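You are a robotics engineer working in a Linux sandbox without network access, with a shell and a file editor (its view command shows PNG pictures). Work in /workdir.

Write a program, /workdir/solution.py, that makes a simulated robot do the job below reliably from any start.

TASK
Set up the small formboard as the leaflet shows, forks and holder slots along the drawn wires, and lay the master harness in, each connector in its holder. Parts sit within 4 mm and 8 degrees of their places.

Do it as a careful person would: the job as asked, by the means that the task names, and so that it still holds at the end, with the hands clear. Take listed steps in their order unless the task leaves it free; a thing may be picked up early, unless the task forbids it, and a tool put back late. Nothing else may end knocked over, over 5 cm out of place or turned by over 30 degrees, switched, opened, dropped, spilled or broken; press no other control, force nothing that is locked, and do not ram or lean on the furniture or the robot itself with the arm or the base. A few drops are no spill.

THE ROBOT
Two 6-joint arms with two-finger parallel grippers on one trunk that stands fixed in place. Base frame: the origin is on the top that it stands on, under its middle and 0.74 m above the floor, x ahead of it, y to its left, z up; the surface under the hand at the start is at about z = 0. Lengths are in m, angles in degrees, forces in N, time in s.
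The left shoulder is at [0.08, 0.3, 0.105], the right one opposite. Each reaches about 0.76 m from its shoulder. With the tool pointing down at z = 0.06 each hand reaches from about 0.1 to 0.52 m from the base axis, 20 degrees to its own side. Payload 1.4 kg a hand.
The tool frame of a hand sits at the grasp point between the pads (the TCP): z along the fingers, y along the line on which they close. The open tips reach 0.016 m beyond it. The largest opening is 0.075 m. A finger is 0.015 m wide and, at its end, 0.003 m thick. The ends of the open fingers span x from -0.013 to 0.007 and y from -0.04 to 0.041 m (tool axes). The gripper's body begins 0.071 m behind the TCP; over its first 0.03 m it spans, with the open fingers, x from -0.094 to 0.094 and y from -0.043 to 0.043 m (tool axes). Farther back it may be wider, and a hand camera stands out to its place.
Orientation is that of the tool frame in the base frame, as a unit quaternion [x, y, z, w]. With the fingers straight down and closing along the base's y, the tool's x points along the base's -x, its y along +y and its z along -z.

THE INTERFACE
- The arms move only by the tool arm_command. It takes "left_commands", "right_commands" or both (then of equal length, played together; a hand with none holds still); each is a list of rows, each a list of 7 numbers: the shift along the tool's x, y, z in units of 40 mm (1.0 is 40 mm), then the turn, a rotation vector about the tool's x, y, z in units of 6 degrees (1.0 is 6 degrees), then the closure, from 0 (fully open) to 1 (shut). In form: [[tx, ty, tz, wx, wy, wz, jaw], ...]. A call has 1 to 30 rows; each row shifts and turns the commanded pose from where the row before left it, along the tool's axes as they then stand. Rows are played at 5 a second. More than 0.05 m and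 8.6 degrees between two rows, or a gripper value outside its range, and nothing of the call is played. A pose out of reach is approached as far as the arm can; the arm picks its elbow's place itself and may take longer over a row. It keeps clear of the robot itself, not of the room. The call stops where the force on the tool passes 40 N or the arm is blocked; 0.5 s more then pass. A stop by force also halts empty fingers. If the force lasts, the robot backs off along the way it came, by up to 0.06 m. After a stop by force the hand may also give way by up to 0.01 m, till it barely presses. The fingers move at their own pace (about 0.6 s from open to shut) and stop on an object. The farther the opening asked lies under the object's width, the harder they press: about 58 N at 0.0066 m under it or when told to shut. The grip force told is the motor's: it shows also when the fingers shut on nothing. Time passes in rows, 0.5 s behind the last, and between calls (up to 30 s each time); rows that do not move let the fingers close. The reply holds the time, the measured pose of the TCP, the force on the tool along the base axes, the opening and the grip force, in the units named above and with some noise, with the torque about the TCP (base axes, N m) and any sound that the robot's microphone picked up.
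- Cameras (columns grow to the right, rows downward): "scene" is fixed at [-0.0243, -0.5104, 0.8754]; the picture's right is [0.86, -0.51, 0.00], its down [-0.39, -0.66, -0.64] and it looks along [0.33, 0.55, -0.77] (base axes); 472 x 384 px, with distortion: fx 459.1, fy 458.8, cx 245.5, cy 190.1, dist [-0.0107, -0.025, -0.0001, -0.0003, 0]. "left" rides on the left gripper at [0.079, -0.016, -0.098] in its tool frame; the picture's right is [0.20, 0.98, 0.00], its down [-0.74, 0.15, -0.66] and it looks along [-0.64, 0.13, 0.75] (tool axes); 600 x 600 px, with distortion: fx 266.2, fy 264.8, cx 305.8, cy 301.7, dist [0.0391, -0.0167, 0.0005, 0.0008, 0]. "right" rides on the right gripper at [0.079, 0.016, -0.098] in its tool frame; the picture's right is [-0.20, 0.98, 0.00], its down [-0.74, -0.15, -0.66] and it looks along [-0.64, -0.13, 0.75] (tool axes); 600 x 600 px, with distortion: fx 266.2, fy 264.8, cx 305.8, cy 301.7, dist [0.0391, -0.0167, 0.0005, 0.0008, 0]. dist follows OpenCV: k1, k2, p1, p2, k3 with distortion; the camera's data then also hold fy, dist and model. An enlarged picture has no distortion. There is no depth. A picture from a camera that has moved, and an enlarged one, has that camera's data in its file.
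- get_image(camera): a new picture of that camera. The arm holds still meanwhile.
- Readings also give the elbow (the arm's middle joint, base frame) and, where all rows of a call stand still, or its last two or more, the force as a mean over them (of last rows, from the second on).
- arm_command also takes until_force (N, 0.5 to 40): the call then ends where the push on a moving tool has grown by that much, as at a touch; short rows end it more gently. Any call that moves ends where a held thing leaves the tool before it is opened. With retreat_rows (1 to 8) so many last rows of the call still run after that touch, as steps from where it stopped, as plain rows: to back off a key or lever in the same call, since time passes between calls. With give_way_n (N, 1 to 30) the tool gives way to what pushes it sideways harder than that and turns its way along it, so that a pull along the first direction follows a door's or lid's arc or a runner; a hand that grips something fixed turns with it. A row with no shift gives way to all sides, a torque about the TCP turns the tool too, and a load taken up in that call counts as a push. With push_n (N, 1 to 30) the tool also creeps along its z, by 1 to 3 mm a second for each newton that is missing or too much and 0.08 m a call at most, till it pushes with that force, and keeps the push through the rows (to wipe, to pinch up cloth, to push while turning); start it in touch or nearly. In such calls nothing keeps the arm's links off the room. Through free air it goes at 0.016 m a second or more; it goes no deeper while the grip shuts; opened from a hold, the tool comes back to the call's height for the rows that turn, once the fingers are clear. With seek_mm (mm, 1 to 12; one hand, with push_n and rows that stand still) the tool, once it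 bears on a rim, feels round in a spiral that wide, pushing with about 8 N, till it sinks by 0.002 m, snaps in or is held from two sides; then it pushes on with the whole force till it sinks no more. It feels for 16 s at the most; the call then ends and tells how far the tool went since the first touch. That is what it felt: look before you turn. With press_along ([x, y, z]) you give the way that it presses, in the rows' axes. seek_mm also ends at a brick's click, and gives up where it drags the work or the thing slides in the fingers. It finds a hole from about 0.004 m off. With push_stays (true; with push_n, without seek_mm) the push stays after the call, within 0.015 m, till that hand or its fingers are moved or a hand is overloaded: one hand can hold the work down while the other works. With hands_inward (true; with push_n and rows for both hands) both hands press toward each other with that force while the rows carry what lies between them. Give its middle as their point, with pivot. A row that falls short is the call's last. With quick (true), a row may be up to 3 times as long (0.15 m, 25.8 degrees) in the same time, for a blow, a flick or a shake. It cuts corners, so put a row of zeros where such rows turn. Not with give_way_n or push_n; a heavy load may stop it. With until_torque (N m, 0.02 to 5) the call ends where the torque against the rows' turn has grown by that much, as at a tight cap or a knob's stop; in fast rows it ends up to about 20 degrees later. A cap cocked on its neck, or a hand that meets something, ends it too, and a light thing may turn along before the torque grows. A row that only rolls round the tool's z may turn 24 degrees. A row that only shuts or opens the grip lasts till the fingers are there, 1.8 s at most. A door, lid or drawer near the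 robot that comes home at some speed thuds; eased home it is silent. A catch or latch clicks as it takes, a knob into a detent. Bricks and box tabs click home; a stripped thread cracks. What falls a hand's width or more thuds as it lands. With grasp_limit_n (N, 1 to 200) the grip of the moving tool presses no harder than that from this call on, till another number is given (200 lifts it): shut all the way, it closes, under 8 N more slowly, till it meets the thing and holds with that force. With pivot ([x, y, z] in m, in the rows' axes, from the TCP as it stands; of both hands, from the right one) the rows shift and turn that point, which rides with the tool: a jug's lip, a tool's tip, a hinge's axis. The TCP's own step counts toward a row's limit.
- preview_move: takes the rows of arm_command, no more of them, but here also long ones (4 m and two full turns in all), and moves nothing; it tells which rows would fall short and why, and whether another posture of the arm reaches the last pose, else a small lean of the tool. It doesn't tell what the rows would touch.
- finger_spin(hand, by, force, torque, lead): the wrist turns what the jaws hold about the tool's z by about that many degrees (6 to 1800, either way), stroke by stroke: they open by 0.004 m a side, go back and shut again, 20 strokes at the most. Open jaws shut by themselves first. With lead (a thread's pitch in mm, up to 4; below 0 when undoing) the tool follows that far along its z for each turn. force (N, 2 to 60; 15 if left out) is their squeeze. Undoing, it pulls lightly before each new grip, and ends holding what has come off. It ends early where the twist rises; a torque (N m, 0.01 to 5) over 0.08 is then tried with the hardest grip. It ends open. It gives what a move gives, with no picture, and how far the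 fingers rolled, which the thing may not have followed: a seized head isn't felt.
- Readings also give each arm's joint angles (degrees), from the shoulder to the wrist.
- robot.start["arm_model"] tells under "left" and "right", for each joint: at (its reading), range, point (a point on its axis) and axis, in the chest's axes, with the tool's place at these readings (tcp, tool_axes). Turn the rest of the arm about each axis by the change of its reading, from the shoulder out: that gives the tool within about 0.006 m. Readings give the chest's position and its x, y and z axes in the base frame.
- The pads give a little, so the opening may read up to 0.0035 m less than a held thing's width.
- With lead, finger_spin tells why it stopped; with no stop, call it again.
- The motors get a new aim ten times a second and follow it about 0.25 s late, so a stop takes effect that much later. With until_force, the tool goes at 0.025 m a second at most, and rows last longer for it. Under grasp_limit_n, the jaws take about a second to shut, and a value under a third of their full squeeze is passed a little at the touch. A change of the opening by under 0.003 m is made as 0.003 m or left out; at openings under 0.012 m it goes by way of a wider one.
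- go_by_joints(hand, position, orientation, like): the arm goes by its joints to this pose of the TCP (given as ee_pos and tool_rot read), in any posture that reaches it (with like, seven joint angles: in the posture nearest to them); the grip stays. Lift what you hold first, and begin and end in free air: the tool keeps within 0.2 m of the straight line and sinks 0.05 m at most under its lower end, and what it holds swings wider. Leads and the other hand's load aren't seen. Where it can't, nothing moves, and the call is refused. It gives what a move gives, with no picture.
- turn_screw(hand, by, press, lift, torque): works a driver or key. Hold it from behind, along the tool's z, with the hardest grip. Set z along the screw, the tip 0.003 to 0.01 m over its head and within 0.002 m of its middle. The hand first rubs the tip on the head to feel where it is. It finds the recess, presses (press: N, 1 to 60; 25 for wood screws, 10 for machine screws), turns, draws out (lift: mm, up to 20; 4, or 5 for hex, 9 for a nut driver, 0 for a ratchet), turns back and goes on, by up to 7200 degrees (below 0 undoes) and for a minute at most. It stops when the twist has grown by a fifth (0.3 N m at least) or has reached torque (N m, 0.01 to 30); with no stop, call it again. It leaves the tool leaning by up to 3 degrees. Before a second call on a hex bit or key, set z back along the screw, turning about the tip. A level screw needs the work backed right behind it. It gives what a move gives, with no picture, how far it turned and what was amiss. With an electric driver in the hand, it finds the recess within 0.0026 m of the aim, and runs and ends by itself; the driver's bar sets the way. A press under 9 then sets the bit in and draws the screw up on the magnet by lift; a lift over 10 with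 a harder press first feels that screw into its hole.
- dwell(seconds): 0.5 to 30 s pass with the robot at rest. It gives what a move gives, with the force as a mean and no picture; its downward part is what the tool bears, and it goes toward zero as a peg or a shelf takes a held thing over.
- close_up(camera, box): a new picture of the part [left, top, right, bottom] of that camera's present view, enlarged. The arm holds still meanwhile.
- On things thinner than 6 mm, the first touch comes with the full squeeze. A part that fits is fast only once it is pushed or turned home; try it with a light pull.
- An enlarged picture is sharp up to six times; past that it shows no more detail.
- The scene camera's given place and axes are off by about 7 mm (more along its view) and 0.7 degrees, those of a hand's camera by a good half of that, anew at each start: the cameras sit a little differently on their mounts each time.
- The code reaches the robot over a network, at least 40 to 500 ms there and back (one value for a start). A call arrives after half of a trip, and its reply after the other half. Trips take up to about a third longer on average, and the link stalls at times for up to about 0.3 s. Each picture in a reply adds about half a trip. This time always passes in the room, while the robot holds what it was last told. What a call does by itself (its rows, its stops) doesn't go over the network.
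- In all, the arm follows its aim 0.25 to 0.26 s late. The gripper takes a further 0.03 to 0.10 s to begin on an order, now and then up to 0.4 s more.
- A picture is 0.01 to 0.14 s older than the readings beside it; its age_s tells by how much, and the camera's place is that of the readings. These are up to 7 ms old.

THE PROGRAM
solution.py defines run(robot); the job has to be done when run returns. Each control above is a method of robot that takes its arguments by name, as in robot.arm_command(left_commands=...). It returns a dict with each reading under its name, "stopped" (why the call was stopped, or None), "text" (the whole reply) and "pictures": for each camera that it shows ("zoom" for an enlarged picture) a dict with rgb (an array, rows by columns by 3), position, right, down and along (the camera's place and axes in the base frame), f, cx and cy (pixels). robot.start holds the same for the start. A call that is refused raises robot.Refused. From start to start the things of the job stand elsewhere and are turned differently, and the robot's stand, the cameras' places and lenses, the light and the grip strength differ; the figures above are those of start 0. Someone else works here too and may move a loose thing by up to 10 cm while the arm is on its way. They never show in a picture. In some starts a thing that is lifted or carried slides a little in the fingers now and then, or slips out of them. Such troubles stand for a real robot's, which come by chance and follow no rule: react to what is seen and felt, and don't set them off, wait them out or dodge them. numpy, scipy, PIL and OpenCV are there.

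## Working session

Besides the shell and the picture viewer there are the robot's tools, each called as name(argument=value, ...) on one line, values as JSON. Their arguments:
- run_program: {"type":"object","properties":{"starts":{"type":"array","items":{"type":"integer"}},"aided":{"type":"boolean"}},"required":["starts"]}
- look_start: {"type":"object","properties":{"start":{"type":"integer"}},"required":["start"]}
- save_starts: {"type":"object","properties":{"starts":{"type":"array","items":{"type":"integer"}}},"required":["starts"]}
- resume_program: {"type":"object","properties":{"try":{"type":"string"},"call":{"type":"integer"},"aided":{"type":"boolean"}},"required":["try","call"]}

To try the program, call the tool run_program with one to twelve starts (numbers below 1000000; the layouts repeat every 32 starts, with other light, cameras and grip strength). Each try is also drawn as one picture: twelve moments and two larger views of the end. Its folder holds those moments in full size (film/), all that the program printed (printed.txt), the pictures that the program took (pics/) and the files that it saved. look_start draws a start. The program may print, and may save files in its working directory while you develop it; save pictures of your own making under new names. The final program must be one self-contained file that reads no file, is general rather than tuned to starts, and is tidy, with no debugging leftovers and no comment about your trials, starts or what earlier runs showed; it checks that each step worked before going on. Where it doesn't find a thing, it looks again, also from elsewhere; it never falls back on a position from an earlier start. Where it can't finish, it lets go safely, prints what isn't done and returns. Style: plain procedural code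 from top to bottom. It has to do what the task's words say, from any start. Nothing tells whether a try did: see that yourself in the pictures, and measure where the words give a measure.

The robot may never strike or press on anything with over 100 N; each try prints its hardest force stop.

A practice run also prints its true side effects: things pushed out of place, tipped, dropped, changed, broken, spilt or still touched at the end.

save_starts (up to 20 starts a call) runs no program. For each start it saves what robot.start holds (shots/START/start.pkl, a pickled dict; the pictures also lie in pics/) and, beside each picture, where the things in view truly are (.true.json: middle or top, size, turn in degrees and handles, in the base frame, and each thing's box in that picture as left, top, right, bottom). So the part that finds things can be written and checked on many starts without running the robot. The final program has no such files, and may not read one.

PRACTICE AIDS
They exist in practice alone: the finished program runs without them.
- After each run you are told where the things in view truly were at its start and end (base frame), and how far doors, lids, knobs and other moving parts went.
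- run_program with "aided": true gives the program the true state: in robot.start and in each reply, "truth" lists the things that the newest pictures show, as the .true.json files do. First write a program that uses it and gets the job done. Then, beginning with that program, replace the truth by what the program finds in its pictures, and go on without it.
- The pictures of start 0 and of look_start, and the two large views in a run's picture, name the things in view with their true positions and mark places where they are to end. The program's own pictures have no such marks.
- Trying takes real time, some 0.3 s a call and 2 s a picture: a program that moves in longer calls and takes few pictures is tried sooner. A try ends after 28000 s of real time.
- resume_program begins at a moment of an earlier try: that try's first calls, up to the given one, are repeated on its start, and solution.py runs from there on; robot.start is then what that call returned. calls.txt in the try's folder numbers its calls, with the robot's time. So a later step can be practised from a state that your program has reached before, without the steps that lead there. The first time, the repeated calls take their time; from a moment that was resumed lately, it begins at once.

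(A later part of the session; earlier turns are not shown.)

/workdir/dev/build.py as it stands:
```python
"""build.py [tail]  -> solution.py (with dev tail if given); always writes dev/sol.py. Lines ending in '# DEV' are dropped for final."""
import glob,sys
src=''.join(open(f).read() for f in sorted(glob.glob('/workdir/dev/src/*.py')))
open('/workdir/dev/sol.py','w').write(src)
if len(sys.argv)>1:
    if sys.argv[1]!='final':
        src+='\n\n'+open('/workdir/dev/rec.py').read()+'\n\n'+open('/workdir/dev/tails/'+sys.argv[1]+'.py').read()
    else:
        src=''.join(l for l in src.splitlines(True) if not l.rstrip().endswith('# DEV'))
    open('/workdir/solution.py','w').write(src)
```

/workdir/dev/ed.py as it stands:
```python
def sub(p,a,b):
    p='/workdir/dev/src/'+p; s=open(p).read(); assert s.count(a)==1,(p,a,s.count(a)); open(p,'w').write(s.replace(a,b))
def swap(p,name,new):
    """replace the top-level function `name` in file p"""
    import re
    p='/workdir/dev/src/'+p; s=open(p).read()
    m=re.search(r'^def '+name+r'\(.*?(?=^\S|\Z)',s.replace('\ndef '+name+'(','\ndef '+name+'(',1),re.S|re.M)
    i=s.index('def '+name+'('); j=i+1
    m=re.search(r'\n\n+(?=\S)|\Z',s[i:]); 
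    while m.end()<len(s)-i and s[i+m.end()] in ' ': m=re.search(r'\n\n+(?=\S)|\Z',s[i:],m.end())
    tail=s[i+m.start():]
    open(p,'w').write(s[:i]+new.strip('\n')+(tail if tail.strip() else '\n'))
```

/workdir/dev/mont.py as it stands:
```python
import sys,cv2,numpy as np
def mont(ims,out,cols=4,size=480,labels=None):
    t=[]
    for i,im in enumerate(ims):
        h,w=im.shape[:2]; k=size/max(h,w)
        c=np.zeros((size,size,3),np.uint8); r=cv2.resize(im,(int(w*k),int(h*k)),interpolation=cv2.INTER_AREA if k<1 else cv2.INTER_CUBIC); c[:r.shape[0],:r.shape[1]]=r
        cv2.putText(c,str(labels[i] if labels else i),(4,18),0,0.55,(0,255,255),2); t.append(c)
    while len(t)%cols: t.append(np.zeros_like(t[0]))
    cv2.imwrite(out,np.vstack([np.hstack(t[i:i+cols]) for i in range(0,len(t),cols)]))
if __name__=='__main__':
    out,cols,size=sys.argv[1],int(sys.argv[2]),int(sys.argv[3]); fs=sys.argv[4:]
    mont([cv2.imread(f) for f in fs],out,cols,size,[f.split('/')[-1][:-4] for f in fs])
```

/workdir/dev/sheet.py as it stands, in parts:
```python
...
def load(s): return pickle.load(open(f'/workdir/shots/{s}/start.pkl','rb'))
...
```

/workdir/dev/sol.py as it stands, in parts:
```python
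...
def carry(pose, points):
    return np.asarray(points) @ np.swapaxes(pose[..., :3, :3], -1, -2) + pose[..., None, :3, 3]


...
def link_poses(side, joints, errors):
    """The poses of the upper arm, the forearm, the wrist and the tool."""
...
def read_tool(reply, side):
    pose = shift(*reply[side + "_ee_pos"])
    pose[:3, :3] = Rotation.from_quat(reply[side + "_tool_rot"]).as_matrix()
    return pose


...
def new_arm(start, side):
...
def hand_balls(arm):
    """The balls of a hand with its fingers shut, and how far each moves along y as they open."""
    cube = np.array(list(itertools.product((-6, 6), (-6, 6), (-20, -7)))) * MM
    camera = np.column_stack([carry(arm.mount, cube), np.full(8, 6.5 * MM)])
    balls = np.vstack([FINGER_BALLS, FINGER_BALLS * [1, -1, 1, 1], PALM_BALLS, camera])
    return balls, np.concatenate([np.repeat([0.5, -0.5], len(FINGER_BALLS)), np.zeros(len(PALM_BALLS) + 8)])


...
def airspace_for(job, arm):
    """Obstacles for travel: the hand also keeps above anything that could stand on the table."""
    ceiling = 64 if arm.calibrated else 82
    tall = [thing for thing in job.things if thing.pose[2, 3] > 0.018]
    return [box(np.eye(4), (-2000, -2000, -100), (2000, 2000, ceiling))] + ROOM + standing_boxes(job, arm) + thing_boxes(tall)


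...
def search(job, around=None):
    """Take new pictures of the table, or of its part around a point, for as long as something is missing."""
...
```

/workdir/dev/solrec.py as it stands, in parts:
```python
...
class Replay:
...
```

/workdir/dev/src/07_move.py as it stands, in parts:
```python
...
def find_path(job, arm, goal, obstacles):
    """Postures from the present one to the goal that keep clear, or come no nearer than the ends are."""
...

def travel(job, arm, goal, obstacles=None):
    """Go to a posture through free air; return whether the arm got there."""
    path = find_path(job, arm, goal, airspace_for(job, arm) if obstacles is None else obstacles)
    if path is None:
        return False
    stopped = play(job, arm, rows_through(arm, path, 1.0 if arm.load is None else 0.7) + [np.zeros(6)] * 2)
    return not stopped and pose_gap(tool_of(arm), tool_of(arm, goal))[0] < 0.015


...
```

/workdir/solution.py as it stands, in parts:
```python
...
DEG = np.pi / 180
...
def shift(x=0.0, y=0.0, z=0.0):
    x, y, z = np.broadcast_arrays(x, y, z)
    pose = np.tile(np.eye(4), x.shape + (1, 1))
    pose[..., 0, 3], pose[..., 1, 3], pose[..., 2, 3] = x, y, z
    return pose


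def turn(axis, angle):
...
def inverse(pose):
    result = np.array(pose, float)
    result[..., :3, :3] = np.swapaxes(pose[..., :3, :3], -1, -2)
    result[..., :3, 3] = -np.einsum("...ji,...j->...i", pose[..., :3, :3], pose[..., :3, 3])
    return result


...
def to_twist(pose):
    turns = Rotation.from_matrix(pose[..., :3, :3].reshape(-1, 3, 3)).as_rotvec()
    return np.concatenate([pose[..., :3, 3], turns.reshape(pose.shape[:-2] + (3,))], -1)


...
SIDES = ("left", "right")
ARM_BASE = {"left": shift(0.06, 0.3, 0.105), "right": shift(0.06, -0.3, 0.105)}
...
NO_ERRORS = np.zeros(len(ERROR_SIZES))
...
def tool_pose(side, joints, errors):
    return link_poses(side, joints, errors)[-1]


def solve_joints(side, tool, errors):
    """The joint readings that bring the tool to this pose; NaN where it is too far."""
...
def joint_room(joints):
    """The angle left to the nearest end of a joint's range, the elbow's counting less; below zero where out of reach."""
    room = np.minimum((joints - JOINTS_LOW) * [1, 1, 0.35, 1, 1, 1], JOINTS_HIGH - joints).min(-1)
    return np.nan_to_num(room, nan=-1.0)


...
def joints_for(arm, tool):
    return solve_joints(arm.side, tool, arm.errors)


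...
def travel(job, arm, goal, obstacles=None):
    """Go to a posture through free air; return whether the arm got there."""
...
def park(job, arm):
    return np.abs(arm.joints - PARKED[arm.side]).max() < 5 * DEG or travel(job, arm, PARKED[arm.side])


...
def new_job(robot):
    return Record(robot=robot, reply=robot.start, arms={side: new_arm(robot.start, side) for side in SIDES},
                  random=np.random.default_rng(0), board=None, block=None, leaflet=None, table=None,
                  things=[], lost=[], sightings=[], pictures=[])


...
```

```bash
cd /workdir/dev; python3 build.py; timeout 500 python3 body.py '01*' | cut -c1-260 | head -90
```

```text
010_start3 689 right [0.275 0.124 0.092] [ 63.  41.  56.  67.  -8. -27.] [('trunk', 'hand', 30.0, [30.0, 30.0, 30.0]), ('ownbase', 'hand', 30.0, [-8.4, 30.0, 30.0])] [0.1, -2.4, 14.2] 
      stopped in row 3 (right hand): the force on the tool passed its limit at 46 N (the readings are from after the stop); the commanded pose is now the measured one
010_start3 746 left [0.388 0.608 0.033] [ 44.  40.  71.  58.  -6. -30.] [('trunk', 'hand', 30.0, [30.0, 30.0, 30.0]), ('ownbase', 'hand', 30.0, [-13.3, 30.0, 30.0])] [-1.4, -0.3, 7.3] 
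      stopped in row 1 (left hand): the force on the tool passed its limit at 40 N (the readings are from after the stop); the commanded pose is now the measured one
011_start1 186 left [ 0.07  -0.172  0.067] [-85.  19. 104.  15.  15.  17.] [('trunk', 'hand', 30.0, [30.0, 30.0, 30.0]), ('ownbase', 'hand', 30.0, [6.0, 30.0, 30.0])] [-0.2, 0.9, 0.9] 
      left hand out of reach, approached as far as the arm can: row 3 (row 3: the arm would meet the robot's body; short by 0.005 m and 0.0 degrees)
011_start1 187 left [ 0.07  -0.172  0.067] [-85.  19. 104.  15.  15.  17.] [('trunk', 'hand', 30.0, [30.0, 30.0, 30.0]), ('ownbase', 'hand', 30.0, [6.0, 30.0, 30.0])] [-1.0, 0.0, 0.9] 
      left hand out of reach, approached as far as the arm can: row 1 (row 1: the arm would meet the robot's body; short by 0.007 m and 0.0 degrees)
011_start1 188 left [ 0.07  -0.172  0.067] [-85.  19. 104.  15.  15.  17.] [('trunk', 'hand', 30.0, [30.0, 30.0, 30.0]), ('ownbase', 'hand', 30.0, [6.0, 30.0, 30.0])] [0.0, 0.1, 1.0] 
      left hand out of reach, approached as far as the arm can: row 1 (row 1: the arm would meet the robot's body; short by 0.005 m and 0.0 degrees)
011_start1 189 left [ 0.07  -0.172  0.066] [-85.  19. 104.  15.  15.  17.] [('trunk', 'hand', 30.0, [30.0, 30.0, 30.0]), ('ownbase', 'hand', 30.0, [6.0, 30.0, 30.0])] [-1.1, 0.1, 0.8] 
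      left hand out of reach, approached as far as the arm can: row 1 (row 1: the arm would meet the robot's body; short by 0.006 m and 0.0 degrees)
011_start14 405 right [ 0.222 -0.176  0.057] [  79.  -39.  162.   41.   37. -109.] [('trunk', 'hand', 30.0, [30.0, 30.0, 30.0]), ('ownbase', 'hand', 8.3, [-13.1, 30.0, 6.8])] [0.1, 0.5, 1.7] 
      right hand out of reach, approached as far as the arm can: row 1 (row 1: the arm would meet the robot's body; short by 0.0 m and 0.0 degrees)
011_start14 784 left [0.398 0.253 0.048] [ 16.  32. 101.  65.  41. -65.] [('trunk', 'hand', 30.0, [30.0, 30.0, 30.0]), ('ownbase', 'hand', 30.0, [-2.7, 30.0, 30.0])] [-0.3, 0.4, 2.3] 
      the left tool went since the first touch: [0.0001, 0.0013, -0.0097] | stopped in row 6 (left hand): it sank and bears again, or is held from two sides; the commanded pose is now the measured one
011_start6 372 right [0.392 0.099 0.06 ] [57. 36. 78. 36. 32. 49.] [('trunk', 'hand', 30.0, [30.0, 30.0, 30.0]), ('ownbase', 'hand', 30.0, [-7.5, 30.0, 30.0])] [0.1, 1.4, 3.5] 
      the right tool went since the first touch: [-0.0007, -0.0003, -0.01] | stopped in row 6 (right hand): it sank and bears again, or is held from two sides; the commanded pose is now the measured one
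011_start6 402 right [0.25  0.246 0.09 ] [ 64.  32.  96. -11. -26. -10.] [('trunk', 'hand', 30.0, [30.0, 30.0, 30.0]), ('ownbase', 'hand', 30.0, [-3.2, 30.0, 30.0])] [0.0, -0.1, 1.1] 
      the right tool went since the first touch: [0.0006, 0.0001, -0.0111] | stopped in row 6 (right hand): it sank and bears again, or is held from two sides; the commanded pose is now the measured one
012_start0 417 right [ 0.109 -0.199  0.075] [ 37. -21. 137.  74.  -8.  42.] [('trunk', 'hand', 30.0, [30.0, 30.0, 30.0]), ('ownbase', 'hand', -8.7, [4.5, 30.0, 30.0])] [0.8, -0.7, 0.4] 
      right hand out of reach, approached as far as the arm can: row 5 (row 5: the arm would meet the robot's body; short by 0.009 m and 0.0 degrees)
012_start0 418 right [ 0.109 -0.199  0.074] [ 37. -21. 137.  74.  -8.  42.] [('trunk', 'hand', 30.0, [30.0, 30.0, 30.0]), ('ownbase', 'hand', -8.2, [4.6, 30.0, 30.0])] [0.6, -0.7, 1.3] 
      right hand out of reach, approached as far as the arm can: row 1 (row 1: the arm would meet the robot's body; short by 0.006 m and 0.0 degrees)
012_start0 419 right [ 0.109 -0.199  0.074] [ 37. -21. 137.  74.  -8.  42.] [('trunk', 'hand', 30.0, [30.0, 30.0, 30.0]), ('ownbase', 'hand', -8.3, [4.6, 30.0, 30.0])] [-0.5, 0.4, -0.2] 
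      right hand out of reach, approached as far as the arm can: row 1 (row 1: the arm would meet the robot's body; short by 0.006 m and 0.0 degrees)
012_start0 420 right [ 0.109 -0.199  0.074] [ 37. -21. 137.  74.  -8.  42.] [('trunk', 'hand', 30.0, [30.0, 30.0, 30.0]), ('ownbase', 'hand', -8.3, [4.5, 30.0, 30.0])] [0.1, 0.2, 0.1] 
      right hand out of reach, approached as far as the arm can: row 1 (row 1: the arm would meet the robot's body; short by 0.007 m and 0.0 degrees)
012_start2 446 right [ 0.114 -0.194  0.076] [ 58. -39. 140.  69. -15. -52.] [('trunk', 'hand', 30.0, [30.0, 30.0, 30.0]), ('ownbase', 'hand', -0.3, [-12.0, 30.0, 30.0])] [0.6, -0.3, 0.5] 
      right hand out of reach, approached as far as the arm can: row 5 (row 5: the arm would meet the robot's body; short by 0.011 m and 0.0 degrees)
012_start2 447 right [ 0.114 -0.194  0.076] [ 58. -39. 140.  69. -15. -52.] [('trunk', 'hand', 30.0, [30.0, 30.0, 30.0]), ('ownbase', 'hand', -0.3, [-12.0, 30.0, 30.0])] [0.0, -1.3, 0.3] 
      right hand out of reach, approached as far as the arm can: row 1 (row 1: the arm would meet the robot's body; short by 0.004 m and 0.0 degrees)
012_start2 448 right [ 0.114 -0.194  0.076] [ 58. -39. 140.  69. -15. -52.] [('trunk', 'hand', 30.0, [30.0, 30.0, 30.0]), ('ownbase', 'hand', -0.3, [-12.0, 30.0, 30.0])] [0.3, -0.3, 0.6] 
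      right hand out of reach, approached as far as the arm can: row 1 (row 1: the arm would meet the robot's body; short by 0.004 m and 0.0 degrees)
012_start2 449 right [ 0.114 -0.194  0.076] [ 58. -39. 140.  69. -15. -52.] [('trunk', 'hand', 30.0, [30.0, 30.0, 30.0]), ('ownbase', 'hand', -0.3, [-12.0, 30.0, 30.0])] [-0.1, -0.4, 0.7] 
      right hand out of reach, approached as far as the arm can: row 1 (row 1: the arm would meet the robot's body; short by 0.004 m and 0.0 degrees)
012_start2 589 left [ 0.113 -0.174  0.069] [-86.  30.  81.  41. -10. -16.] [('trunk', 'hand', 24.9, [30.0, 30.0, 30.0]), ('ownbase', 'hand', 30.0, [-0.4, 30.0, 30.0])] [0.2, 1.2, 1.8] 
      left hand out of reach, approached as far as the arm can: row 2 (row 2: the arm would meet the robot's body; short by 0.005 m and 0.0 degrees)
012_start2 590 left [ 0.113 -0.174  0.069] [-86.  30.  81.  41. -10. -15.] [('trunk', 'hand', 24.8, [30.0, 30.0, 30.0]), ('ownbase', 'hand', 30.0, [-0.4, 30.0, 30.0])] [0.9, 0.4, 0.8] 
      left hand out of reach, approached as far as the arm can: row 1 (row 1: the arm would meet the robot's body; short by 0.007 m and 0.0 degrees)
012_start2 591 left [ 0.113 -0.174  0.069] [-86.  30.  81.  41. -10. -15.] [('trunk', 'hand', 24.8, [30.0, 30.0, 30.0]), ('ownbase', 'hand', 30.0, [-0.4, 30.0, 30.0])] [-0.1, 0.6, 1.3] 
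      left hand out of reach, approached as far as the arm can: row 1 (row 1: the arm would meet the robot's body; short by 0.006 m and 0.0 degrees)
012_start2 592 left [ 0.113 -0.174  0.069] [-86.  30.  81.  41. -10. -15.] [('trunk', 'hand', 24.8, [30.0, 30.0, 30.0]), ('ownbase', 'hand', 30.0, [-0.4, 30.0, 30.0])] [0.7, 0.6, 0.1] 
      left hand out of reach, approached as far as the arm can: row 1 (row 1: the arm would meet the robot's body; short by 0.006 m and 0.0 degrees)
012_start4 336 right [ 0.228 -0.024  0.07 ] [ 52.  15. 100.  65.   1.  68.] [('trunk', 'hand', 30.0, [30.0, 30.0, 30.0]), ('ownbase', 'hand', 30.0, [8.0, 30.0, 30.0])] [-0.7, -0.1, -1.5] 
      stopped in row 6 (right hand): the held thing left the tool; the commanded pose is now the measured one
012_start6 338 right [0.249 0.244 0.087] [ 65.  31.  97. -12. -25. -11.] [('trunk', 'hand', 30.0, [30.0, 30.0, 30.0]), ('ownbase', 'hand', 30.0, [-2.9, 30.0, 30.0])] [0.6, -2.1, -0.6] 
      the right tool went since the first touch: [0.0008, -0.0006, -0.012] | stopped in row 6 (right hand): it sank and bears again, or is held from two sides; the commanded pose is now the measured one
013_start16 500 right [ 0.198 -0.12   0.042] [ 97.  -5. 156.  30.  52. -84.] [('trunk', 'hand', 30.0, [30.0, 30.0, -10.8]), ('ownbase', 'hand', 24.3, [11.5, 30.0, 30.0])] [-1.1, 0.9, -0.2] 
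      the right tool went since the first touch: [-0.0133, -0.0018, -0.0129] | stopped in row 6 (right hand): the force on the tool passed its limit at 40 N (the readings are from after the stop); the commanded pose is now the measured one
013_start17 314 left [ 0.034 -0.172  0.075] [-84.  34.  76.  53.  38.  66.] [('trunk', 'hand', 30.0, [30.0, 30.0, 30.0]), ('ownbase', 'hand', 30.0, [-1.6, 30.0, 30.0])] [1.7, -2.9, 0.3] 
      left hand out of reach, approached as far as the arm can: row 2 (row 2: the arm would meet the robot's body; short by 0.005 m and 0.0 degrees)
013_start17 315 left [ 0.034 -0.172  0.074] [-84.  34.  76.  54.  38.  66.] [('trunk', 'hand', 30.0, [30.0, 30.0, 30.0]), ('ownbase', 'hand', 30.0, [-1.6, 30.0, 30.0])] [0.0, -1.3, 1.0] 
      left hand out of reach, approached as far as the arm can: row 1 (row 1: the arm would meet the robot's body; short by 0.005 m and 0.0 degrees)
013_start17 316 left [ 0.034 -0.172  0.074] [-84.  34.  76.  54.  38.  66.] [('trunk', 'hand', 30.0, [30.0, 30.0, 30.0]), ('ownbase', 'hand', 30.0, [-1.6, 30.0, 30.0])] [-0.2, -1.7, -0.1] 
      left hand out of reach, approached as far as the arm can: row 1 (row 1: the arm would meet the robot's body; short by 0.005 m and 0.0 degrees)
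013_start17 317 left [ 0.034 -0.172  0.074] [-84.  34.  76.  54.  38.  66.] [('trunk', 'hand', 30.0, [30.0, 30.0, 30.0]), ('ownbase', 'hand', 30.0, [-1.6, 30.0, 30.0])] [0.0, -1.0, -0.4] 
      left hand out of reach, approached as far as the arm can: row 1 (row 1: the arm would meet the robot's body; short by 0.005 m and 0.0 degrees)
013_start17 335 left [ 0.035 -0.17   0.077] [ -81.   35.   75.   62.   20. -106.] [('trunk', 'hand', 30.0, [30.0, 30.0, 30.0]), ('ownbase', 'hand', 30.0, [-2.3, 30.0, 30.0])] [0.1, -0.7, 0.9] 
      left hand out of reach, approached as far as the arm can: row 2 (row 2: the arm would meet the robot's body; short by 0.005 m and 0.0 degrees)
013_start17 336 left [ 0.035 -0.17   0.077] [ -81.   35.   75.   62.   20. -106.] [('trunk', 'hand', 30.0, [30.0, 30.0, 30.0]), ('ownbase', 'hand', 30.0, [-2.3, 30.0, 30.0])] [-0.2, 0.1, 0.0] 
      left hand out of reach, approached as far as the arm can: row 1 (row 1: the arm would meet the robot's body; short by 0.006 m and 0.0 degrees)
013_start17 337 left [ 0.035 -0.17   0.077] [ -81.   35.   75.   62.   20. -106.] [('trunk', 'hand', 30.0, [30.0, 30.0, 30.0]), ('ownbase', 'hand', 30.0, [-2.3, 30.0, 30.0])] [-0.8, -0.1, -0.1] 
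      left hand out of reach, approached as far as the arm can: row 1 (row 1: the arm would meet the robot's body; short by 0.006 m and 0.0 degrees)
013_start17 338 left [ 0.035 -0.17   0.077] [ -81.   35.   75.   62.   20. -106.] [('trunk', 'hand', 30.0, [30.0, 30.0, 30.0]), ('ownbase', 'hand', 30.0, [-2.3, 30.0, 30.0])] [-0.4, -0.4, -0.1] 
      left hand out of reach, approached as far as the arm can: row 1 (row 1: the arm would meet the robot's body; short by 0.006 m and 0.0 degrees)
013_start17 354 left [ 0.037 -0.169  0.073] [-78.  30.  90.  37.  58.  66.] [('trunk', 'hand', 30.0, [30.0, 30.0, 30.0]), ('ownbase', 'hand', 30.0, [-1.0, 30.0, 30.0])] [0.5, 0.2, 0.9] 
      left hand out of reach, approached as far as the arm can: row 1 (row 1: the arm would meet the robot's body; short by 0.004 m and 0.0 degrees)
013_start17 355 left [ 0.037 -0.169  0.073] [-78.  30.  90.  37.  58.  66.] [('trunk', 'hand', 30.0, [30.0, 30.0, 30.0]), ('ownbase', 'hand', 30.0, [-1.0, 30.0, 30.0])] [0.3, 0.1, -0.3] 
      left hand out of reach, approached as far as the arm can: row 1 (row 1: the arm would meet the robot's body; short by 0.003 m and 0.0 degrees)
013_start17 356 left [ 0.037 -0.169  0.073] [-78.  30.  90.  37.  58.  66.] [('trunk', 'hand', 30.0, [30.0, 30.0, 30.0]), ('ownbase', 'hand', 30.0, [-1.0, 30.0, 30.0])] [0.0, 1.4, -0.5] 
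      left hand out of reach, approached as far as the arm can: row 2 (row 2: the arm would meet the robot's body; short by 0.004 m and 0.0 degrees)
013_start17 373 left [ 0.036 -0.168  0.075] [ -76.   35.   86.   50.   40. -102.] [('trunk', 'hand', 30.0, [30.0, 30.0, 30.0]), ('ownbase', 'hand', 30.0, [-2.9, 30.0, 30.0])] [-0.5, -0.3, 0.5] 
      left hand out of reach, approached as far as the arm can: row 4 (row 4: the arm would meet the robot's body; short by 0.004 m and 0.0 degrees)
013_start17 374 left [ 0.036 -0.168  0.075] [ -76.   35.   86.   50.   40. -102.] [('trunk', 'hand', 30.0, [30.0, 30.0, 30.0]), ('ownbase', 'hand', 30.0, [-2.9, 30.0, 30.0])] [0.4, 0.1, 1.3] 
      left hand out of reach, approached as far as the arm can: row 1 (row 1: the arm would meet the robot's body; short by 0.004 m and 0.0 degrees)
013_start17 375 left [ 0.036 -0.168  0.075] [ -76.   35.   87.   50.   40. -102.] [('trunk', 'hand', 30.0, [30.0, 30.0, 30.0]), ('ownbase', 'hand', 30.0, [-2.9, 30.0, 30.0])] [-0.4, 0.4, 0.3] 
      left hand out of reach, approached as far as the arm can: row 1 (row 1: the arm would meet the robot's body; short by 0.003 m and 0.0 degrees)
013_start17 376 left [ 0.036 -0.168  0.075] [ -76.   35.   87.   50.   40. -102.] [('trunk', 'hand', 30.0, [30.0, 30.0, 30.0]), ('ownbase', 'hand', 30.0, [-2.9, 30.0, 30.0])] [0.0, 0.2, 0.5] 
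      left hand out of reach, approached as far as the arm can: row 1 (row 1: the arm would meet the robot's body; short by 0.003 m and 0.0 degrees)
013_start17 406 right [ 0.063 -0.189  0.075] [ 83. -31. 138.  74.   9.  58.] [('trunk', 'hand', 30.0, [30.0, 30.0, 30.0]), ('ownbase', 'hand', 8.4, [-3.8, 30.0, 30.0])] [0.0, 1.0, 0.3] 
      right hand out of reach, approached as far as the arm can: row 5 (row 5: the arm would meet the robot's body; short by 0.007 m and 0.0 degrees)
013_start17 407 right [ 0.063 -0.189  0.075] [ 83. -31. 138.  74.   9.  58.] [('trunk', 'hand', 30.0, [30.0, 30.0, 30.0]), ('ownbase', 'hand', 8.4, [-3.8, 30.0, 30.0])] [0.0, 1.1, 1.3] 
      right hand out of reach, approached as far as the arm can: row 1 (row 1: the arm would meet the robot's body; short by 0.006 m and 0.0 degrees)
013_start17 408 right [ 0.063 -0.189  0.075] [ 83. -31. 138.  74.   9.  57.] [('trunk', 'hand', 30.0, [30.0, 30.0, 30.0]), ('ownbase', 'hand', 8.3, [-3.9, 30.0, 30.0])] [-0.3, 0.9, 0.2] 
      right hand out of reach, approached as far as the arm can: row 1 (row 1: the arm would meet the robot's body; short by 0.005 m and 0.0 degrees)
013_start17 409 right [ 0.063 -0.189  0.075] [ 83. -31. 138.  74.   9.  57.] [('trunk', 'hand', 30.0, [30.0, 30.0, 30.0]), ('ownbase', 'hand', 8.3, [-3.9, 30.0, 30.0])] [-0.4, 0.4, 0.9] 
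      right hand out of reach, approached as far as the arm can: row 1 (row 1: the arm would meet the robot's body; short by 0.006 m and 0.0 degrees)
013_start17 419 left [ 0.041 -0.168  0.075] [-80.  31.  83.  47.  49.  68.] [('trunk', 'hand', 30.0, [30.0, 30.0, 30.0]), ('ownbase', 'hand', 30.0, [-1.1, 30.0, 30.0])] [0.4, -0.8, 0.3] 
      left hand out of reach, approached as far as the arm can: row 6 (row 6: the arm would meet the robot's body; short by 0.004 m and 0.0 degrees)Traceback (most recent call last):
  File "/workdir/dev/body.py", line 18, in <module>
    print(run,n,side,links[3][:3,3].round(3),(q/DEG).round(0),out,r[side+'_force'],'\n     ',' | '.join(lines)[:260])
    ~~~~~^^^^^^^^^^^^^^^^^^^^^^^^^^^^^^^^^^^^^^^^^^^^^^^^^^^^^^^^^^^^^^^^^^^^^^^^^^^^^^^^^^^^^^^^^^^^^^^^^^^^^^^^^^^^
BrokenPipeError: [Errno 32] Broken pipe
```

```bash
cd /workdir/dev; ls tails; grep -rl preview_move /workdir/runs/*/calls.txt 2>/dev/null | head; grep -rn "preview" tails/* /workdir/dev/*.py | head; cat /workdir/runs/013_start17/log.txt | sed -n '1,400p' | grep -n "0.05 \|-0.16" | head -40
```

```text
cal.py
data.py
survey.py
t1.py
t2.py
112:[305 725s] fork [ 0.051 -0.166  0.014] t0 l w23 tool 40>40 -> board [108  70] 180 c0.7
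118:[317 748s]   LOST fork [ 0.048 -0.166  0.014]
121:[324 768s] fork [ 0.051 -0.167  0.014] t0 l w23 tool -20>-20 -> board [-55 -70] 180 c1.2
127:[338 798s]   LOST fork [ 0.048 -0.167  0.014]
130:[344 812s] fork [ 0.051 -0.167  0.014] t0 l w23 tool 60>60 -> board [108  70] 180 c3.0
136:[356 840s]   LOST fork [ 0.048 -0.166  0.014]
139:[363 860s] fork [ 0.051 -0.167  0.014] t0 l w23 tool -40>-40 -> board [108  70] 180 c3.0
145:[376 889s]   LOST fork [ 0.048 -0.166  0.014]
148:[383 905s] fork [ 0.05  -0.166  0.014] t0 l w23 tool 30>30 -> board [108  70] 0 c4.5
154:[395 934s]   LOST fork [ 0.048 -0.167  0.014]
157:[402 954s] fork [ 0.05  -0.166  0.014] t0 r w23 tool 10>10 -> block [-112   58] -90 c5.4
161:[409 971s]   LOST fork [ 0.052 -0.165  0.014]
164:[414 981s] fork [ 0.052 -0.166  0.014] t0 l w23 tool 50>50 -> board [108  70] 180 c5.9
168:[422 1005s]   LOST fork [ 0.048 -0.166  0.014]
171:[428 1022s] fork [ 0.051 -0.166  0.014] t0 l w23 tool -20>-20 -> board [108  70] 0 c6.5
177:[441 1049s]   LOST fork [ 0.049 -0.166  0.014]
180:[450 1074s] fork [ 0.049 -0.168  0.014] t0 l w23 tool -30>-30 -> board [-55 -70] 180 c7.5
184:[458 1095s]   LOST fork [ 0.048 -0.166  0.014]
187:[466 1116s] fork [ 0.051 -0.167  0.014] t0 l w23 tool -50>-50 -> board [108  70] 180 c8.7
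193:[479 1144s]   LOST fork [ 0.048 -0.166  0.014]
196:[486 1162s] fork [ 0.05  -0.167  0.014] t0 l w23 tool 30>30 -> board [108  70] 180 c9.6
200:[494 1191s]   LOST fork [ 0.048 -0.166  0.014]
203:[500 1211s] fork [ 0.052 -0.166  0.014] t0 l w23 tool 60>60 -> board [108  70] 180 c9.9
209:[513 1245s]   LOST fork [ 0.048 -0.166  0.014]
212:[520 1262s] fork [ 0.05  -0.166  0.014] t0 r w23 tool 10>10 -> block [-112   58] -90 c10.5
218:[530 1283s]   LOST fork [ 0.052 -0.165  0.014]
221:[536 1293s] fork [ 0.052 -0.165  0.014] t0 l w23 tool -20>-20 -> board [-55 -70] 180 c10.4
225:[544 1318s]   LOST fork [ 0.048 -0.166  0.014]
228:[550 1331s] fork [ 0.049 -0.168  0.014] t0 l w23 tool 50>50 -> board [108  70] 0 c10.9
232:[558 1358s]   LOST fork [ 0.048 -0.166  0.014]
235:[564 1376s] fork [ 0.051 -0.167  0.014] t0 r w23 tool -10>-10 -> block [-112  -58] -90 c11.7
239:[571 1394s]   LOST fork [ 0.051 -0.167  0.014]
242:[576 1404s] fork [ 0.051 -0.167  0.014] t0 l w23 tool 30>30 -> board [108  70] 180 c12.2
248:[587 1438s]   LOST fork [ 0.048 -0.166  0.014]
251:[594 1456s] fork [ 0.05  -0.167  0.014] t0 r w23 tool 20>20 -> block [-112   58] -90 c13.0
255:[601 1474s]   LOST fork [ 0.052 -0.163  0.014]
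258:[606 1481s] fork [ 0.051 -0.165  0.014] t0 l w23 tool -40>-40 -> board [108  70] 0 c13.2
264:[619 1513s]   LOST fork [ 0.048 -0.166  0.014]
267:[625 1527s] fork [ 0.05  -0.166  0.014] t0 l w23 tool -20>-20 -> board [108  70] 180 c14.8
273:[637 1553s]   LOST fork [ 0.048 -0.166  0.014]
```

```bash
cd /workdir/dev; cat > tails/probe.py <<'EOF'
def run(robot):
    job=new_job(robot); out=[]
    for arm in job.arms.values(): park(job,arm)
    for side in SIDES:
        arm=job.arms[side]; s=1 if side=='left' else -1
        for zone,(xs,ys) in (('own',(np.arange(0.0,0.23,0.025),s*np.arange(0.06,0.26,0.025))),('far',(np.arange(0.0,0.23,0.025),-s*np.arange(0.06,0.26,0.025)))):
            if side=='left' and zone=='own' or side=='right' and zone=='far': xs,ys=xs[::2],ys[::2]
            base=ARM_BASE[side][:3,3]
            p=np.array([0.25,ys.mean(),0.2]); T=shift(*p)@turn(Z,np.arctan2(*(p-base)[1::-1]))@turn(Y,170*DEG)
            print(side,zone,travel(job,arm,joints_for(arm,T)))
            here=tool_pose(side,arm.joints,NO_ERRORS)
            for x in xs:
                for y in ys:
                    for pitch,spin in ((180,0),(180,80),(150,0)):
                        p=np.array([x,y,0.16]); T=shift(*p)@turn(Z,np.arctan2(*(p-base)[1::-1]))@turn(Y,pitch*DEG)@turn(Z,spin*DEG)
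                        B=shift(z=-0.15)@T
                        if min(joint_room(solve_joints(side,t,NO_ERRORS)) for t in (T,shift(z=-0.1)@T))<0: continue
                        mid=shift(0.25-x,0,0.03)@T
                        poses=[here,mid,T]+[shift(z=-0.01*i)@T for i in range(1,16)]
                        rows=[[*(r[:3]/0.04).tolist(),*(r[3:]/(6*DEG)).tolist(),0.5] for r in (to_twist(inverse(a)@b) for a,b in zip(poses,poses[1:]))]
                        try: text=robot.preview_move(**{side+'_commands':rows})['text']
                        except robot.Refused as e: text='REFUSED '+str(e)
                        out.append((side,zone,x,y,pitch,spin,T,text))
            pickle.dump(out,open('probe.pkl','wb'))
        park(job,arm)
    print(len(out)); print(out[5][-1][:1500])
EOF
python3 build.py probe; cp /workdir/solution.py /tmp/x.py; python3 -c "import ast;ast.parse(open('/tmp/x.py').read())"
```

```text
(no output)
```

run_program(starts=[17], aided=true)

```text
start 17: the program crashed; ended at 18 s after 45 calls; force stops 0; side effects: none; picture: runs/014_start17/film.png
truly, at the start (base frame, m): routing fork middle [0.114, -0.097, 0.027], turned 44.0 degrees; routing fork middle [0.384, -0.245, 0.027], turned 75.0 degrees; routing fork middle [0.468, 0.058, 0.027], turned -78.0 degrees; routing fork middle [0.188, 0.165, 0.027], turned 143.0 degrees; routing fork middle [0.653, -0.073, 0.027], turned 154.0 degrees; routing fork middle [0.234, -0.254, 0.027], turned 79.0 degrees; corner post middle [0.319, -0.281, 0.027], turned -113.0 degrees; corner post middle [0.25, -0.326, 0.027], turned -160.0 degrees; connector holder middle [0.13, -0.245, 0.02], turned -79.0 degrees; connector holder middle [0.117, 0.029, 0.02],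 turned -39.0 degrees; connector holder middle [0.271, -0.03, 0.017], turned -90.0 degrees; connector holder middle [0.448, -0.03, 0.017], turned 91.0 degrees; connector holder middle [0.578, -0.137, 0.02], turned -62.0 degrees; master harness middle [0.278, 0.576, 0.009], turned -13.0 degrees; fixture block middle [0.35, -0.135, 0.011], turned -90.0 degrees; leaflet middle [0.623, 0.178, 0.133], turned -84.0 degrees
truly, at the end (base frame, m): routing fork middle [0.114, -0.097, 0.027], turned 44.0 degrees; routing fork middle [0.384, -0.245, 0.027], turned 75.0 degrees; routing fork middle [0.468, 0.058, 0.027], turned -78.0 degrees; routing fork middle [0.653, -0.073, 0.027], turned 154.0 degrees; routing fork middle [0.234, -0.254, 0.027], turned 79.0 degrees; corner post middle [0.319, -0.281, 0.027], turned -113.0 degrees; corner post middle [0.25, -0.326, 0.027], turned -160.0 degrees; connector holder middle [0.13, -0.245, 0.02], turned -79.0 degrees; connector holder middle [0.117, 0.029, 0.02], turned -39.0 degrees; connector holder middle [0.271, -0.03, 0.017], turned -90.0 degrees; connector holder middle [0.578, -0.137, 0.02], turned -62.0 degrees; master harness middle [0.278, 0.576, 0.009], turned -13.0 degrees; fixture block middle [0.35, -0.135, 0.011], turned -90.0 degrees; leaflet middle [0.623, 0.178, 0.133], turned -84.0 degrees
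left own True
Traceback (most recent call last):
  File "solution.py", line 2308, in run
    print(side,zone,travel(job,arm,joints_for(arm,T)))
                    ~~~~~~^^^^^^^^^^^^^^^^^^^^^^^^^^^
  File "solution.py", line 977, in travel
    path = find_path(job, arm, goal, airspace_for(job, arm) if obstacles is None else obstacles)
  File "solution.py", line 959, in find_path
    if is_free(arm.joints, goal):
       ~~~~~~~^^^^^^^^^^^^^^^^^^
  File "solution.py", line 949, in is_free
    path = joint_line(*corners)
  File "solution.py", line 906, in joint_line
    legs = [np.linspace(a, b, int(np.abs(b - a).max() / (2 * DEG)) + 2)[1:] for a, b in zip(postures, postures[1:])]
                              ~~~^^^^^^^^^^^^^^^^^^^^^^^^^^^^^^^^^
ValueError: cannot convert float NaN to integer
```

```bash
cd /workdir/dev; python3 - <<'EOF'
from ed import *
sub('07_move.py','''    path = find_path(job, arm, goal, airspace_for(job, arm) if obstacles is None else obstacles)
    if path is None:''','''    path = find_path(job, arm, goal, airspace_for(job, arm)) if joint_room(goal) > -3 * DEG else None
    if path is None:''')
sub('07_move.py','def travel(job, arm, goal, obstacles=None):','def travel(job, arm, goal):')
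s=open('tails/probe.py').read()
s=s.replace("p=np.array([0.25,ys.mean(),0.2]); T=shift(*p)@turn(Z,np.arctan2(*(p-base)[1::-1]))@turn(Y,170*DEG)","p=np.array([0.25,ys.mean()*(1 if zone=='own' else 0.5),0.17]); T=shift(*p)@turn(Z,np.arctan2(*(p-base)[1::-1]))@turn(Y,160*DEG)")
s=s.replace("p=np.array([x,y,0.16])","p=np.array([x,y,0.13])").replace("mid=shift(0.25-x,0,0.03)@T","mid=shift(max(0.18-x,0),0,0.0)@T").replace("range(1,16)","range(1,13)").replace("shift(z=-0.1)@T))","shift(z=-0.08)@T))")
open('tails/probe.py','w').write(s)
EOF
grep -n "travel(job" src/*.py | grep -v "def " | cut -c1-150; python3 build.py probe
```

```text
src/07_move.py:120:    return np.abs(arm.joints - PARKED[arm.side]).max() < 5 * DEG or travel(job, arm, PARKED[arm.side])
src/07_move.py:155:        if travel(job, arm, postures[index]):
src/12_handle.py:142:    if not travel(job, arm, above):
src/12_handle.py:224:    arrived = travel(job, arm, joints_for(arm, way_up(seat @ inverse(thing.in_hand))[-1]))
src/12_handle.py:245:    arrived = travel(job, arm, joints_for(arm, way[-1]))
```

run_program(starts=[17], aided=true)

```text
start 17: the program ran to its end; ended at 114 s after 405 calls; force stops 0; side effects: none; picture: runs/015_start17/film.png
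truly, at the start (base frame, m): routing fork middle [0.114, -0.097, 0.027], turned 44.0 degrees; routing fork middle [0.384, -0.245, 0.027], turned 75.0 degrees; routing fork middle [0.468, 0.058, 0.027], turned -78.0 degrees; routing fork middle [0.188, 0.165, 0.027], turned 143.0 degrees; routing fork middle [0.653, -0.073, 0.027], turned 154.0 degrees; routing fork middle [0.234, -0.254, 0.027], turned 79.0 degrees; corner post middle [0.319, -0.281, 0.027], turned -113.0 degrees; corner post middle [0.25, -0.326, 0.027], turned -160.0 degrees; connector holder middle [0.13, -0.245, 0.02], turned -79.0 degrees; connector holder middle [0.117, 0.029, 0.02], turned -39.0 degrees; connector holder middle [0.271, -0.03, 0.017], turned -90.0 degrees; connector holder middle [0.448, -0.03, 0.017], turned 91.0 degrees; connector holder middle [0.578, -0.137, 0.02], turned -62.0 degrees; master harness middle [0.278, 0.576, 0.009], turned -13.0 degrees; fixture block middle [0.35, -0.135, 0.011], turned -90.0 degrees; leaflet middle [0.623, 0.178, 0.133], turned -84.0 degrees
truly, at the end (base frame, m): routing fork middle [0.114, -0.097, 0.027], turned 44.0 degrees; routing fork middle [0.384, -0.245, 0.027], turned 75.0 degrees; routing fork middle [0.468, 0.058, 0.027], turned -78.0 degrees; routing fork middle [0.188, 0.165, 0.027], turned 143.0 degrees; routing fork middle [0.653, -0.073, 0.027], turned 154.0 degrees; routing fork middle [0.234, -0.254, 0.027], turned 79.0 degrees; corner post middle [0.319, -0.281, 0.027], turned -113.0 degrees; corner post middle [0.25, -0.326, 0.027], turned -160.0 degrees; connector holder middle [0.13, -0.245, 0.02], turned -79.0 degrees; connector holder middle [0.271, -0.03, 0.017], turned -90.0 degrees; connector holder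 middle [0.448, -0.03, 0.017], turned 91.0 degrees; connector holder middle [0.578, -0.137, 0.02], turned -62.0 degrees; master harness middle [0.278, 0.576, 0.009], turned -13.0 degrees; fixture block middle [0.35, -0.135, 0.011], turned -90.0 degrees
left own True
left far True
right own True
right far True
397
left hand would fall short: row 7, 8, 9, 10, 11, 12, 13, 14 (row 7: the arm would meet the robot's body; short by 0.009 m and 0.0 degrees; no clear posture reaches the last pose from here; it does with the tool turned by [13.0, 6.0, -5.0] degrees about the base axes)
```

```bash
cd /workdir/dev; cat > probe_view.py <<'EOF'
import pickle,re,numpy as np,collections
out=pickle.load(open('/workdir/runs/015_start17/probe.pkl','rb'))
tab=collections.defaultdict(dict)
for side,zone,x,y,pitch,spin,T,text in out:
    m=re.search(r"row (\d+): ([^;]*);",text)
    v='  . ' if not m else (f"{130-10*(int(m[1])-2):3d}"+('b' if 'body' in m[2] else 'o' if 'other' in m[2] else 'r'))
    tab[side,zone,pitch,spin][round(x*1000),round(y*1000)]=v
for k,t in tab.items():
    xs=sorted({a for a,b in t}); ys=sorted({b for a,b in t})
    print(k); print('   y',*[f'{y:4d}' for y in ys])
    for x in xs: print(f'{x:4d}',*[t.get((x,y),'    ') for y in ys])
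print({re.sub(r'[-\d.]+','#',re.sub(r'row [\d, ]+','row ',o[-1]))[:150] for o in out})
EOF
python3 probe_view.py
```

```text
('left', 'own', 180, 0)
   y   60  110  160  210
   0 130b 130b  40b 130b
  50 130b  90b  60b 110b
 100   .    .   50b 100b
 150   .    .    .   70b
 200   .    .    .    . 
('left', 'own', 180, 80)
   y   60  110  160  210
   0 130b   .  140r     
  50 130b  60b  70b     
 100  30b   .   70b     
 150   .    .    .   50b
 200   .    .    .    . 
('left', 'own', 150, 0)
   y   60  110  160  210
   0 130b  80b 130b 130r
  50  90b  90b 130b 130b
 100  10b  90b 130b 130b
 150   .   10b 110b 140b
 200   .    .   80b 110b
('left', 'far', 180, 80)
   y  -85  -60
   0 130b 130b
  25  60b 130b
  50  50b 130b
  75  20b 130b
 100   .   50b
 125   .    . 
 150        . 
 175        . 
 200        . 
('left', 'far', 150, 0)
   y -235 -210 -185 -160 -135 -110  -85  -60
   0 130o 130o 130o 130o 130b 120b  60b 130b
  25 130o 130o  70b  50b  90b  80b  30b 130b
  50 130o 130o  60b  50b  50b  50b  10b  60b
  75 130o 130o  70b   .    .    .    .   40b
 100 130o 130o  70b  10b   .    .    .    . 
 125 130o  70b  70b  10b   .    .    .    . 
 150  80o  40o   .    .    .    .    .    . 
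 175        .    .    .    .    .    .    . 
 200        .    .    .    .    .    .    . 
 225        .    .    .    .    .    .    . 
('left', 'far', 180, 0)
   y  -60
  50  60b
  75   . 
('right', 'own', 180, 0)
   y -235 -210 -185 -160 -135 -110  -85  -60
   0      130b  70b  40b 130b 130b 130b 130b
  25      100b  70b  50b  60b  90b 130b 130b
  50      110b  80b  60b   .  100b 130b 130b
  75      100b  80b  60b   .   40b  50b  60b
 100      100b  70b  50b   .    .    .    . 
 125 100b  80b  60b  30b   .    .    .    . 
 150  80b  70b  50b   .    .    .    .    . 
 175  60b  50b   .    .    .    .    .    . 
 200  30b   .    .    .    .    .    .    . 
 225   .    .    .    .    .    .    .    . 
('right', 'own', 180, 80)
   y -235 -210 -185 -160 -135 -110  -85  -60
   0            70b  30b   .   30b  80b 130b
  25            70b  70b  10b   .   60b 110b
  50                 70b  20b   .   30b  60b
  75                 70b  10b   .    .    . 
 100            70b  70b   .    .    .    . 
 125            40b   .    .    .    .    . 
 150       50b   .    .    .    .    .    . 
 175   .    .    .    .    .    .    .    . 
 200   .    .    .    .    .    .    .    . 
 225   .    .    .    .    .    .    .    . 
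('right', 'own', 150, 0)
   y -235 -210 -185 -160 -135 -110  -85  -60
   0 140r 130r 130b 130b 100b  80b  10b 130b
  25 140r 130b 130b 130b 110b  90b  10b 130b
  50 130r 130b 130b 130b 110b  90b  10b  90b
  75 130b 130b 130b 130b 110b  90b  10b  40b
 100 130b 130b 130b 130b 110b  90b  10b  10b
 125 130b 130b 130b 120b 100b  80b  10b  10b
 150 140b 140b 130b 110b  90b  10b  10b   . 
 175 140b 120b 110b 100b  80b  10b   .    . 
 200 120b 110b 100b  80b  10b   .    .    . 
 225 100b  90b  80b   .    .    .    .    . 
('right', 'far', 180, 80)
   y   60
   0 110b
  50  30b
 100   . 
 150   . 
 200   . 
('right', 'far', 150, 0)
   y   60  110  160  210
   0 130b 120b 110b 130o
  50  60b  50b  50b 130o
 100   .    .   20b 130o
 150   .    .    .   40b
 200   .    .    .    . 
('right', 'far', 180, 0)
   y   60
  50  60b
{'every row is in reach', 'left hand would fall short: row (row : the arm would meet the other arm; short by # m and # degrees; no clear posture reaches the last pose from here)', 'right hand would fall short: row (row : joint # at its end (# is at the shoulder); short by # m and # degrees; no clear posture reaches the last pose ', "right hand would fall short: row (row : the arm would meet the robot's body; short by # m and # degrees; another posture of the arm reaches the last p", 'right hand would fall short: row (row : the arm would meet the other arm; short by # m and # degrees; no clear posture reaches the last pose from here', "left hand would fall short: row (row : the arm would meet the robot's body; short by # m and # degrees; no clear posture reaches the last pose from he", 'left hand would fall short: row (row : joint # at its end (# is at the shoulder); short by # m and # degrees; no clear posture reaches the last pose f', "right hand would fall short: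 row (row : the arm would meet the robot's body; short by # m and # degrees; no clear posture reaches the last pose from h", 'left hand would fall short: row (row : the arm would meet the other arm; short by # m and # degrees; no clear posture reaches the last pose from here;'}
```

```bash
cd /workdir/dev; cat > bodyfit.py <<'EOF'
exec(open('/workdir/dev/dbg.py').read())
import re
out=pickle.load(open('/workdir/runs/015_start17/probe.pkl','rb'))
R=Replay('/workdir/runs/015_start17'); arms={s:new_arm({**R.start,'pictures':{c:{**p} for c,p in R.start['pictures'].items()}},s) for s in SIDES}
S=[]  # side, joints, opening, label(1 free,0 blocked,0.5 boundary), group
for g,(side,zone,x,y,pitch,spin,T,text) in enumerate(out):
    m=re.search(r"row (\d+): ([^;]*);",text)
    if m and ('body' not in m[2]): first=int(m[1])-2; kind='x'
    elif m: first=int(m[1])-2; kind='b'
    else: first=13; kind='x'
    q=lambda i:solve_joints(side,shift(z=-0.01*i)@T,NO_ERRORS)
    if first>=1:
        for i in {first-1,max(first-4,0)}: S.append((side,q(i),0.0375,1,g))
    if kind=='b' and first>=1: S.append((side,q(first),0.0375,0,g))
for run in sorted(glob.glob('/workdir/runs/01[123]*')):
    if not os.path.exists(run+'/rec.pkl'): continue
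    R=Replay(run); last=None
    for n,(name,k,r) in enumerate(R.log,1):
        if name=='arm_command' and not isinstance(r,str):
            side='left' if 'left_commands' in k else 'right'; q=solve_joints(side,read_tool(r,side),NO_ERRORS); p=read_tool(r,side)[:3,3]
            if "robot's body" in r['text']:
                if last is None or n>last+1: S.append((side,q,r[side+'_width'],0.5,(os.path.basename(run),n)))
                last=n
            elif p[0]<0.24 and p[2]<0.1: S.append((side,q,r[side+'_width'],1,(os.path.basename(run),n)))
S=[s for s in S if np.isfinite(s[1]).all()]
pickle.dump((S,arms),open('bodyS.pkl','wb')); print(len(S),[sum(s[3]==v for s in S) for v in (0,0.5,1)])
for side,q,w,lab,g in S:
    if lab!=0.5: continue
    links=link_poses(side,q,NO_ERRORS); hand,spr=hand_balls(arms[side]); c=carry(links[3],hand[:,:3])+spr[:,None]*links[3][:3,1]*w
    f=c[spr!=0]; tips=f[f[:,2]<f[:,2].min()+0.012]
    print(g,side,links[3][:3,3].round(3),(q/DEG).round(),w,'tips z',(f[:,2].min()*1000).round(),'x',(tips[:,0].min()*1000).round(),(tips[:,0].max()*1000).round(),'y',(tips[:,1].min()*1000).round(),(tips[:,1].max()*1000).round())
EOF
python3 build.py; python3 bodyfit.py
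```

```text
Traceback (most recent call last):
  File "/workdir/dev/bodyfit.py", line 4, in <module>
    R=Replay('/workdir/runs/015_start17'); arms={s:new_arm({**R.start,'pictures':{c:{**p} for c,p in R.start['pictures'].items()}},s) for s in SIDES}
  File "/workdir/dev/solrec.py", line 2250, in __init__
    with open(folder+'/rec.pkl','rb') as f:
         ~~~~^^^^^^^^^^^^^^^^^^^^^^^^
FileNotFoundError: [Errno 2] No such file or directory: '/workdir/runs/015_start17/rec.pkl'
```

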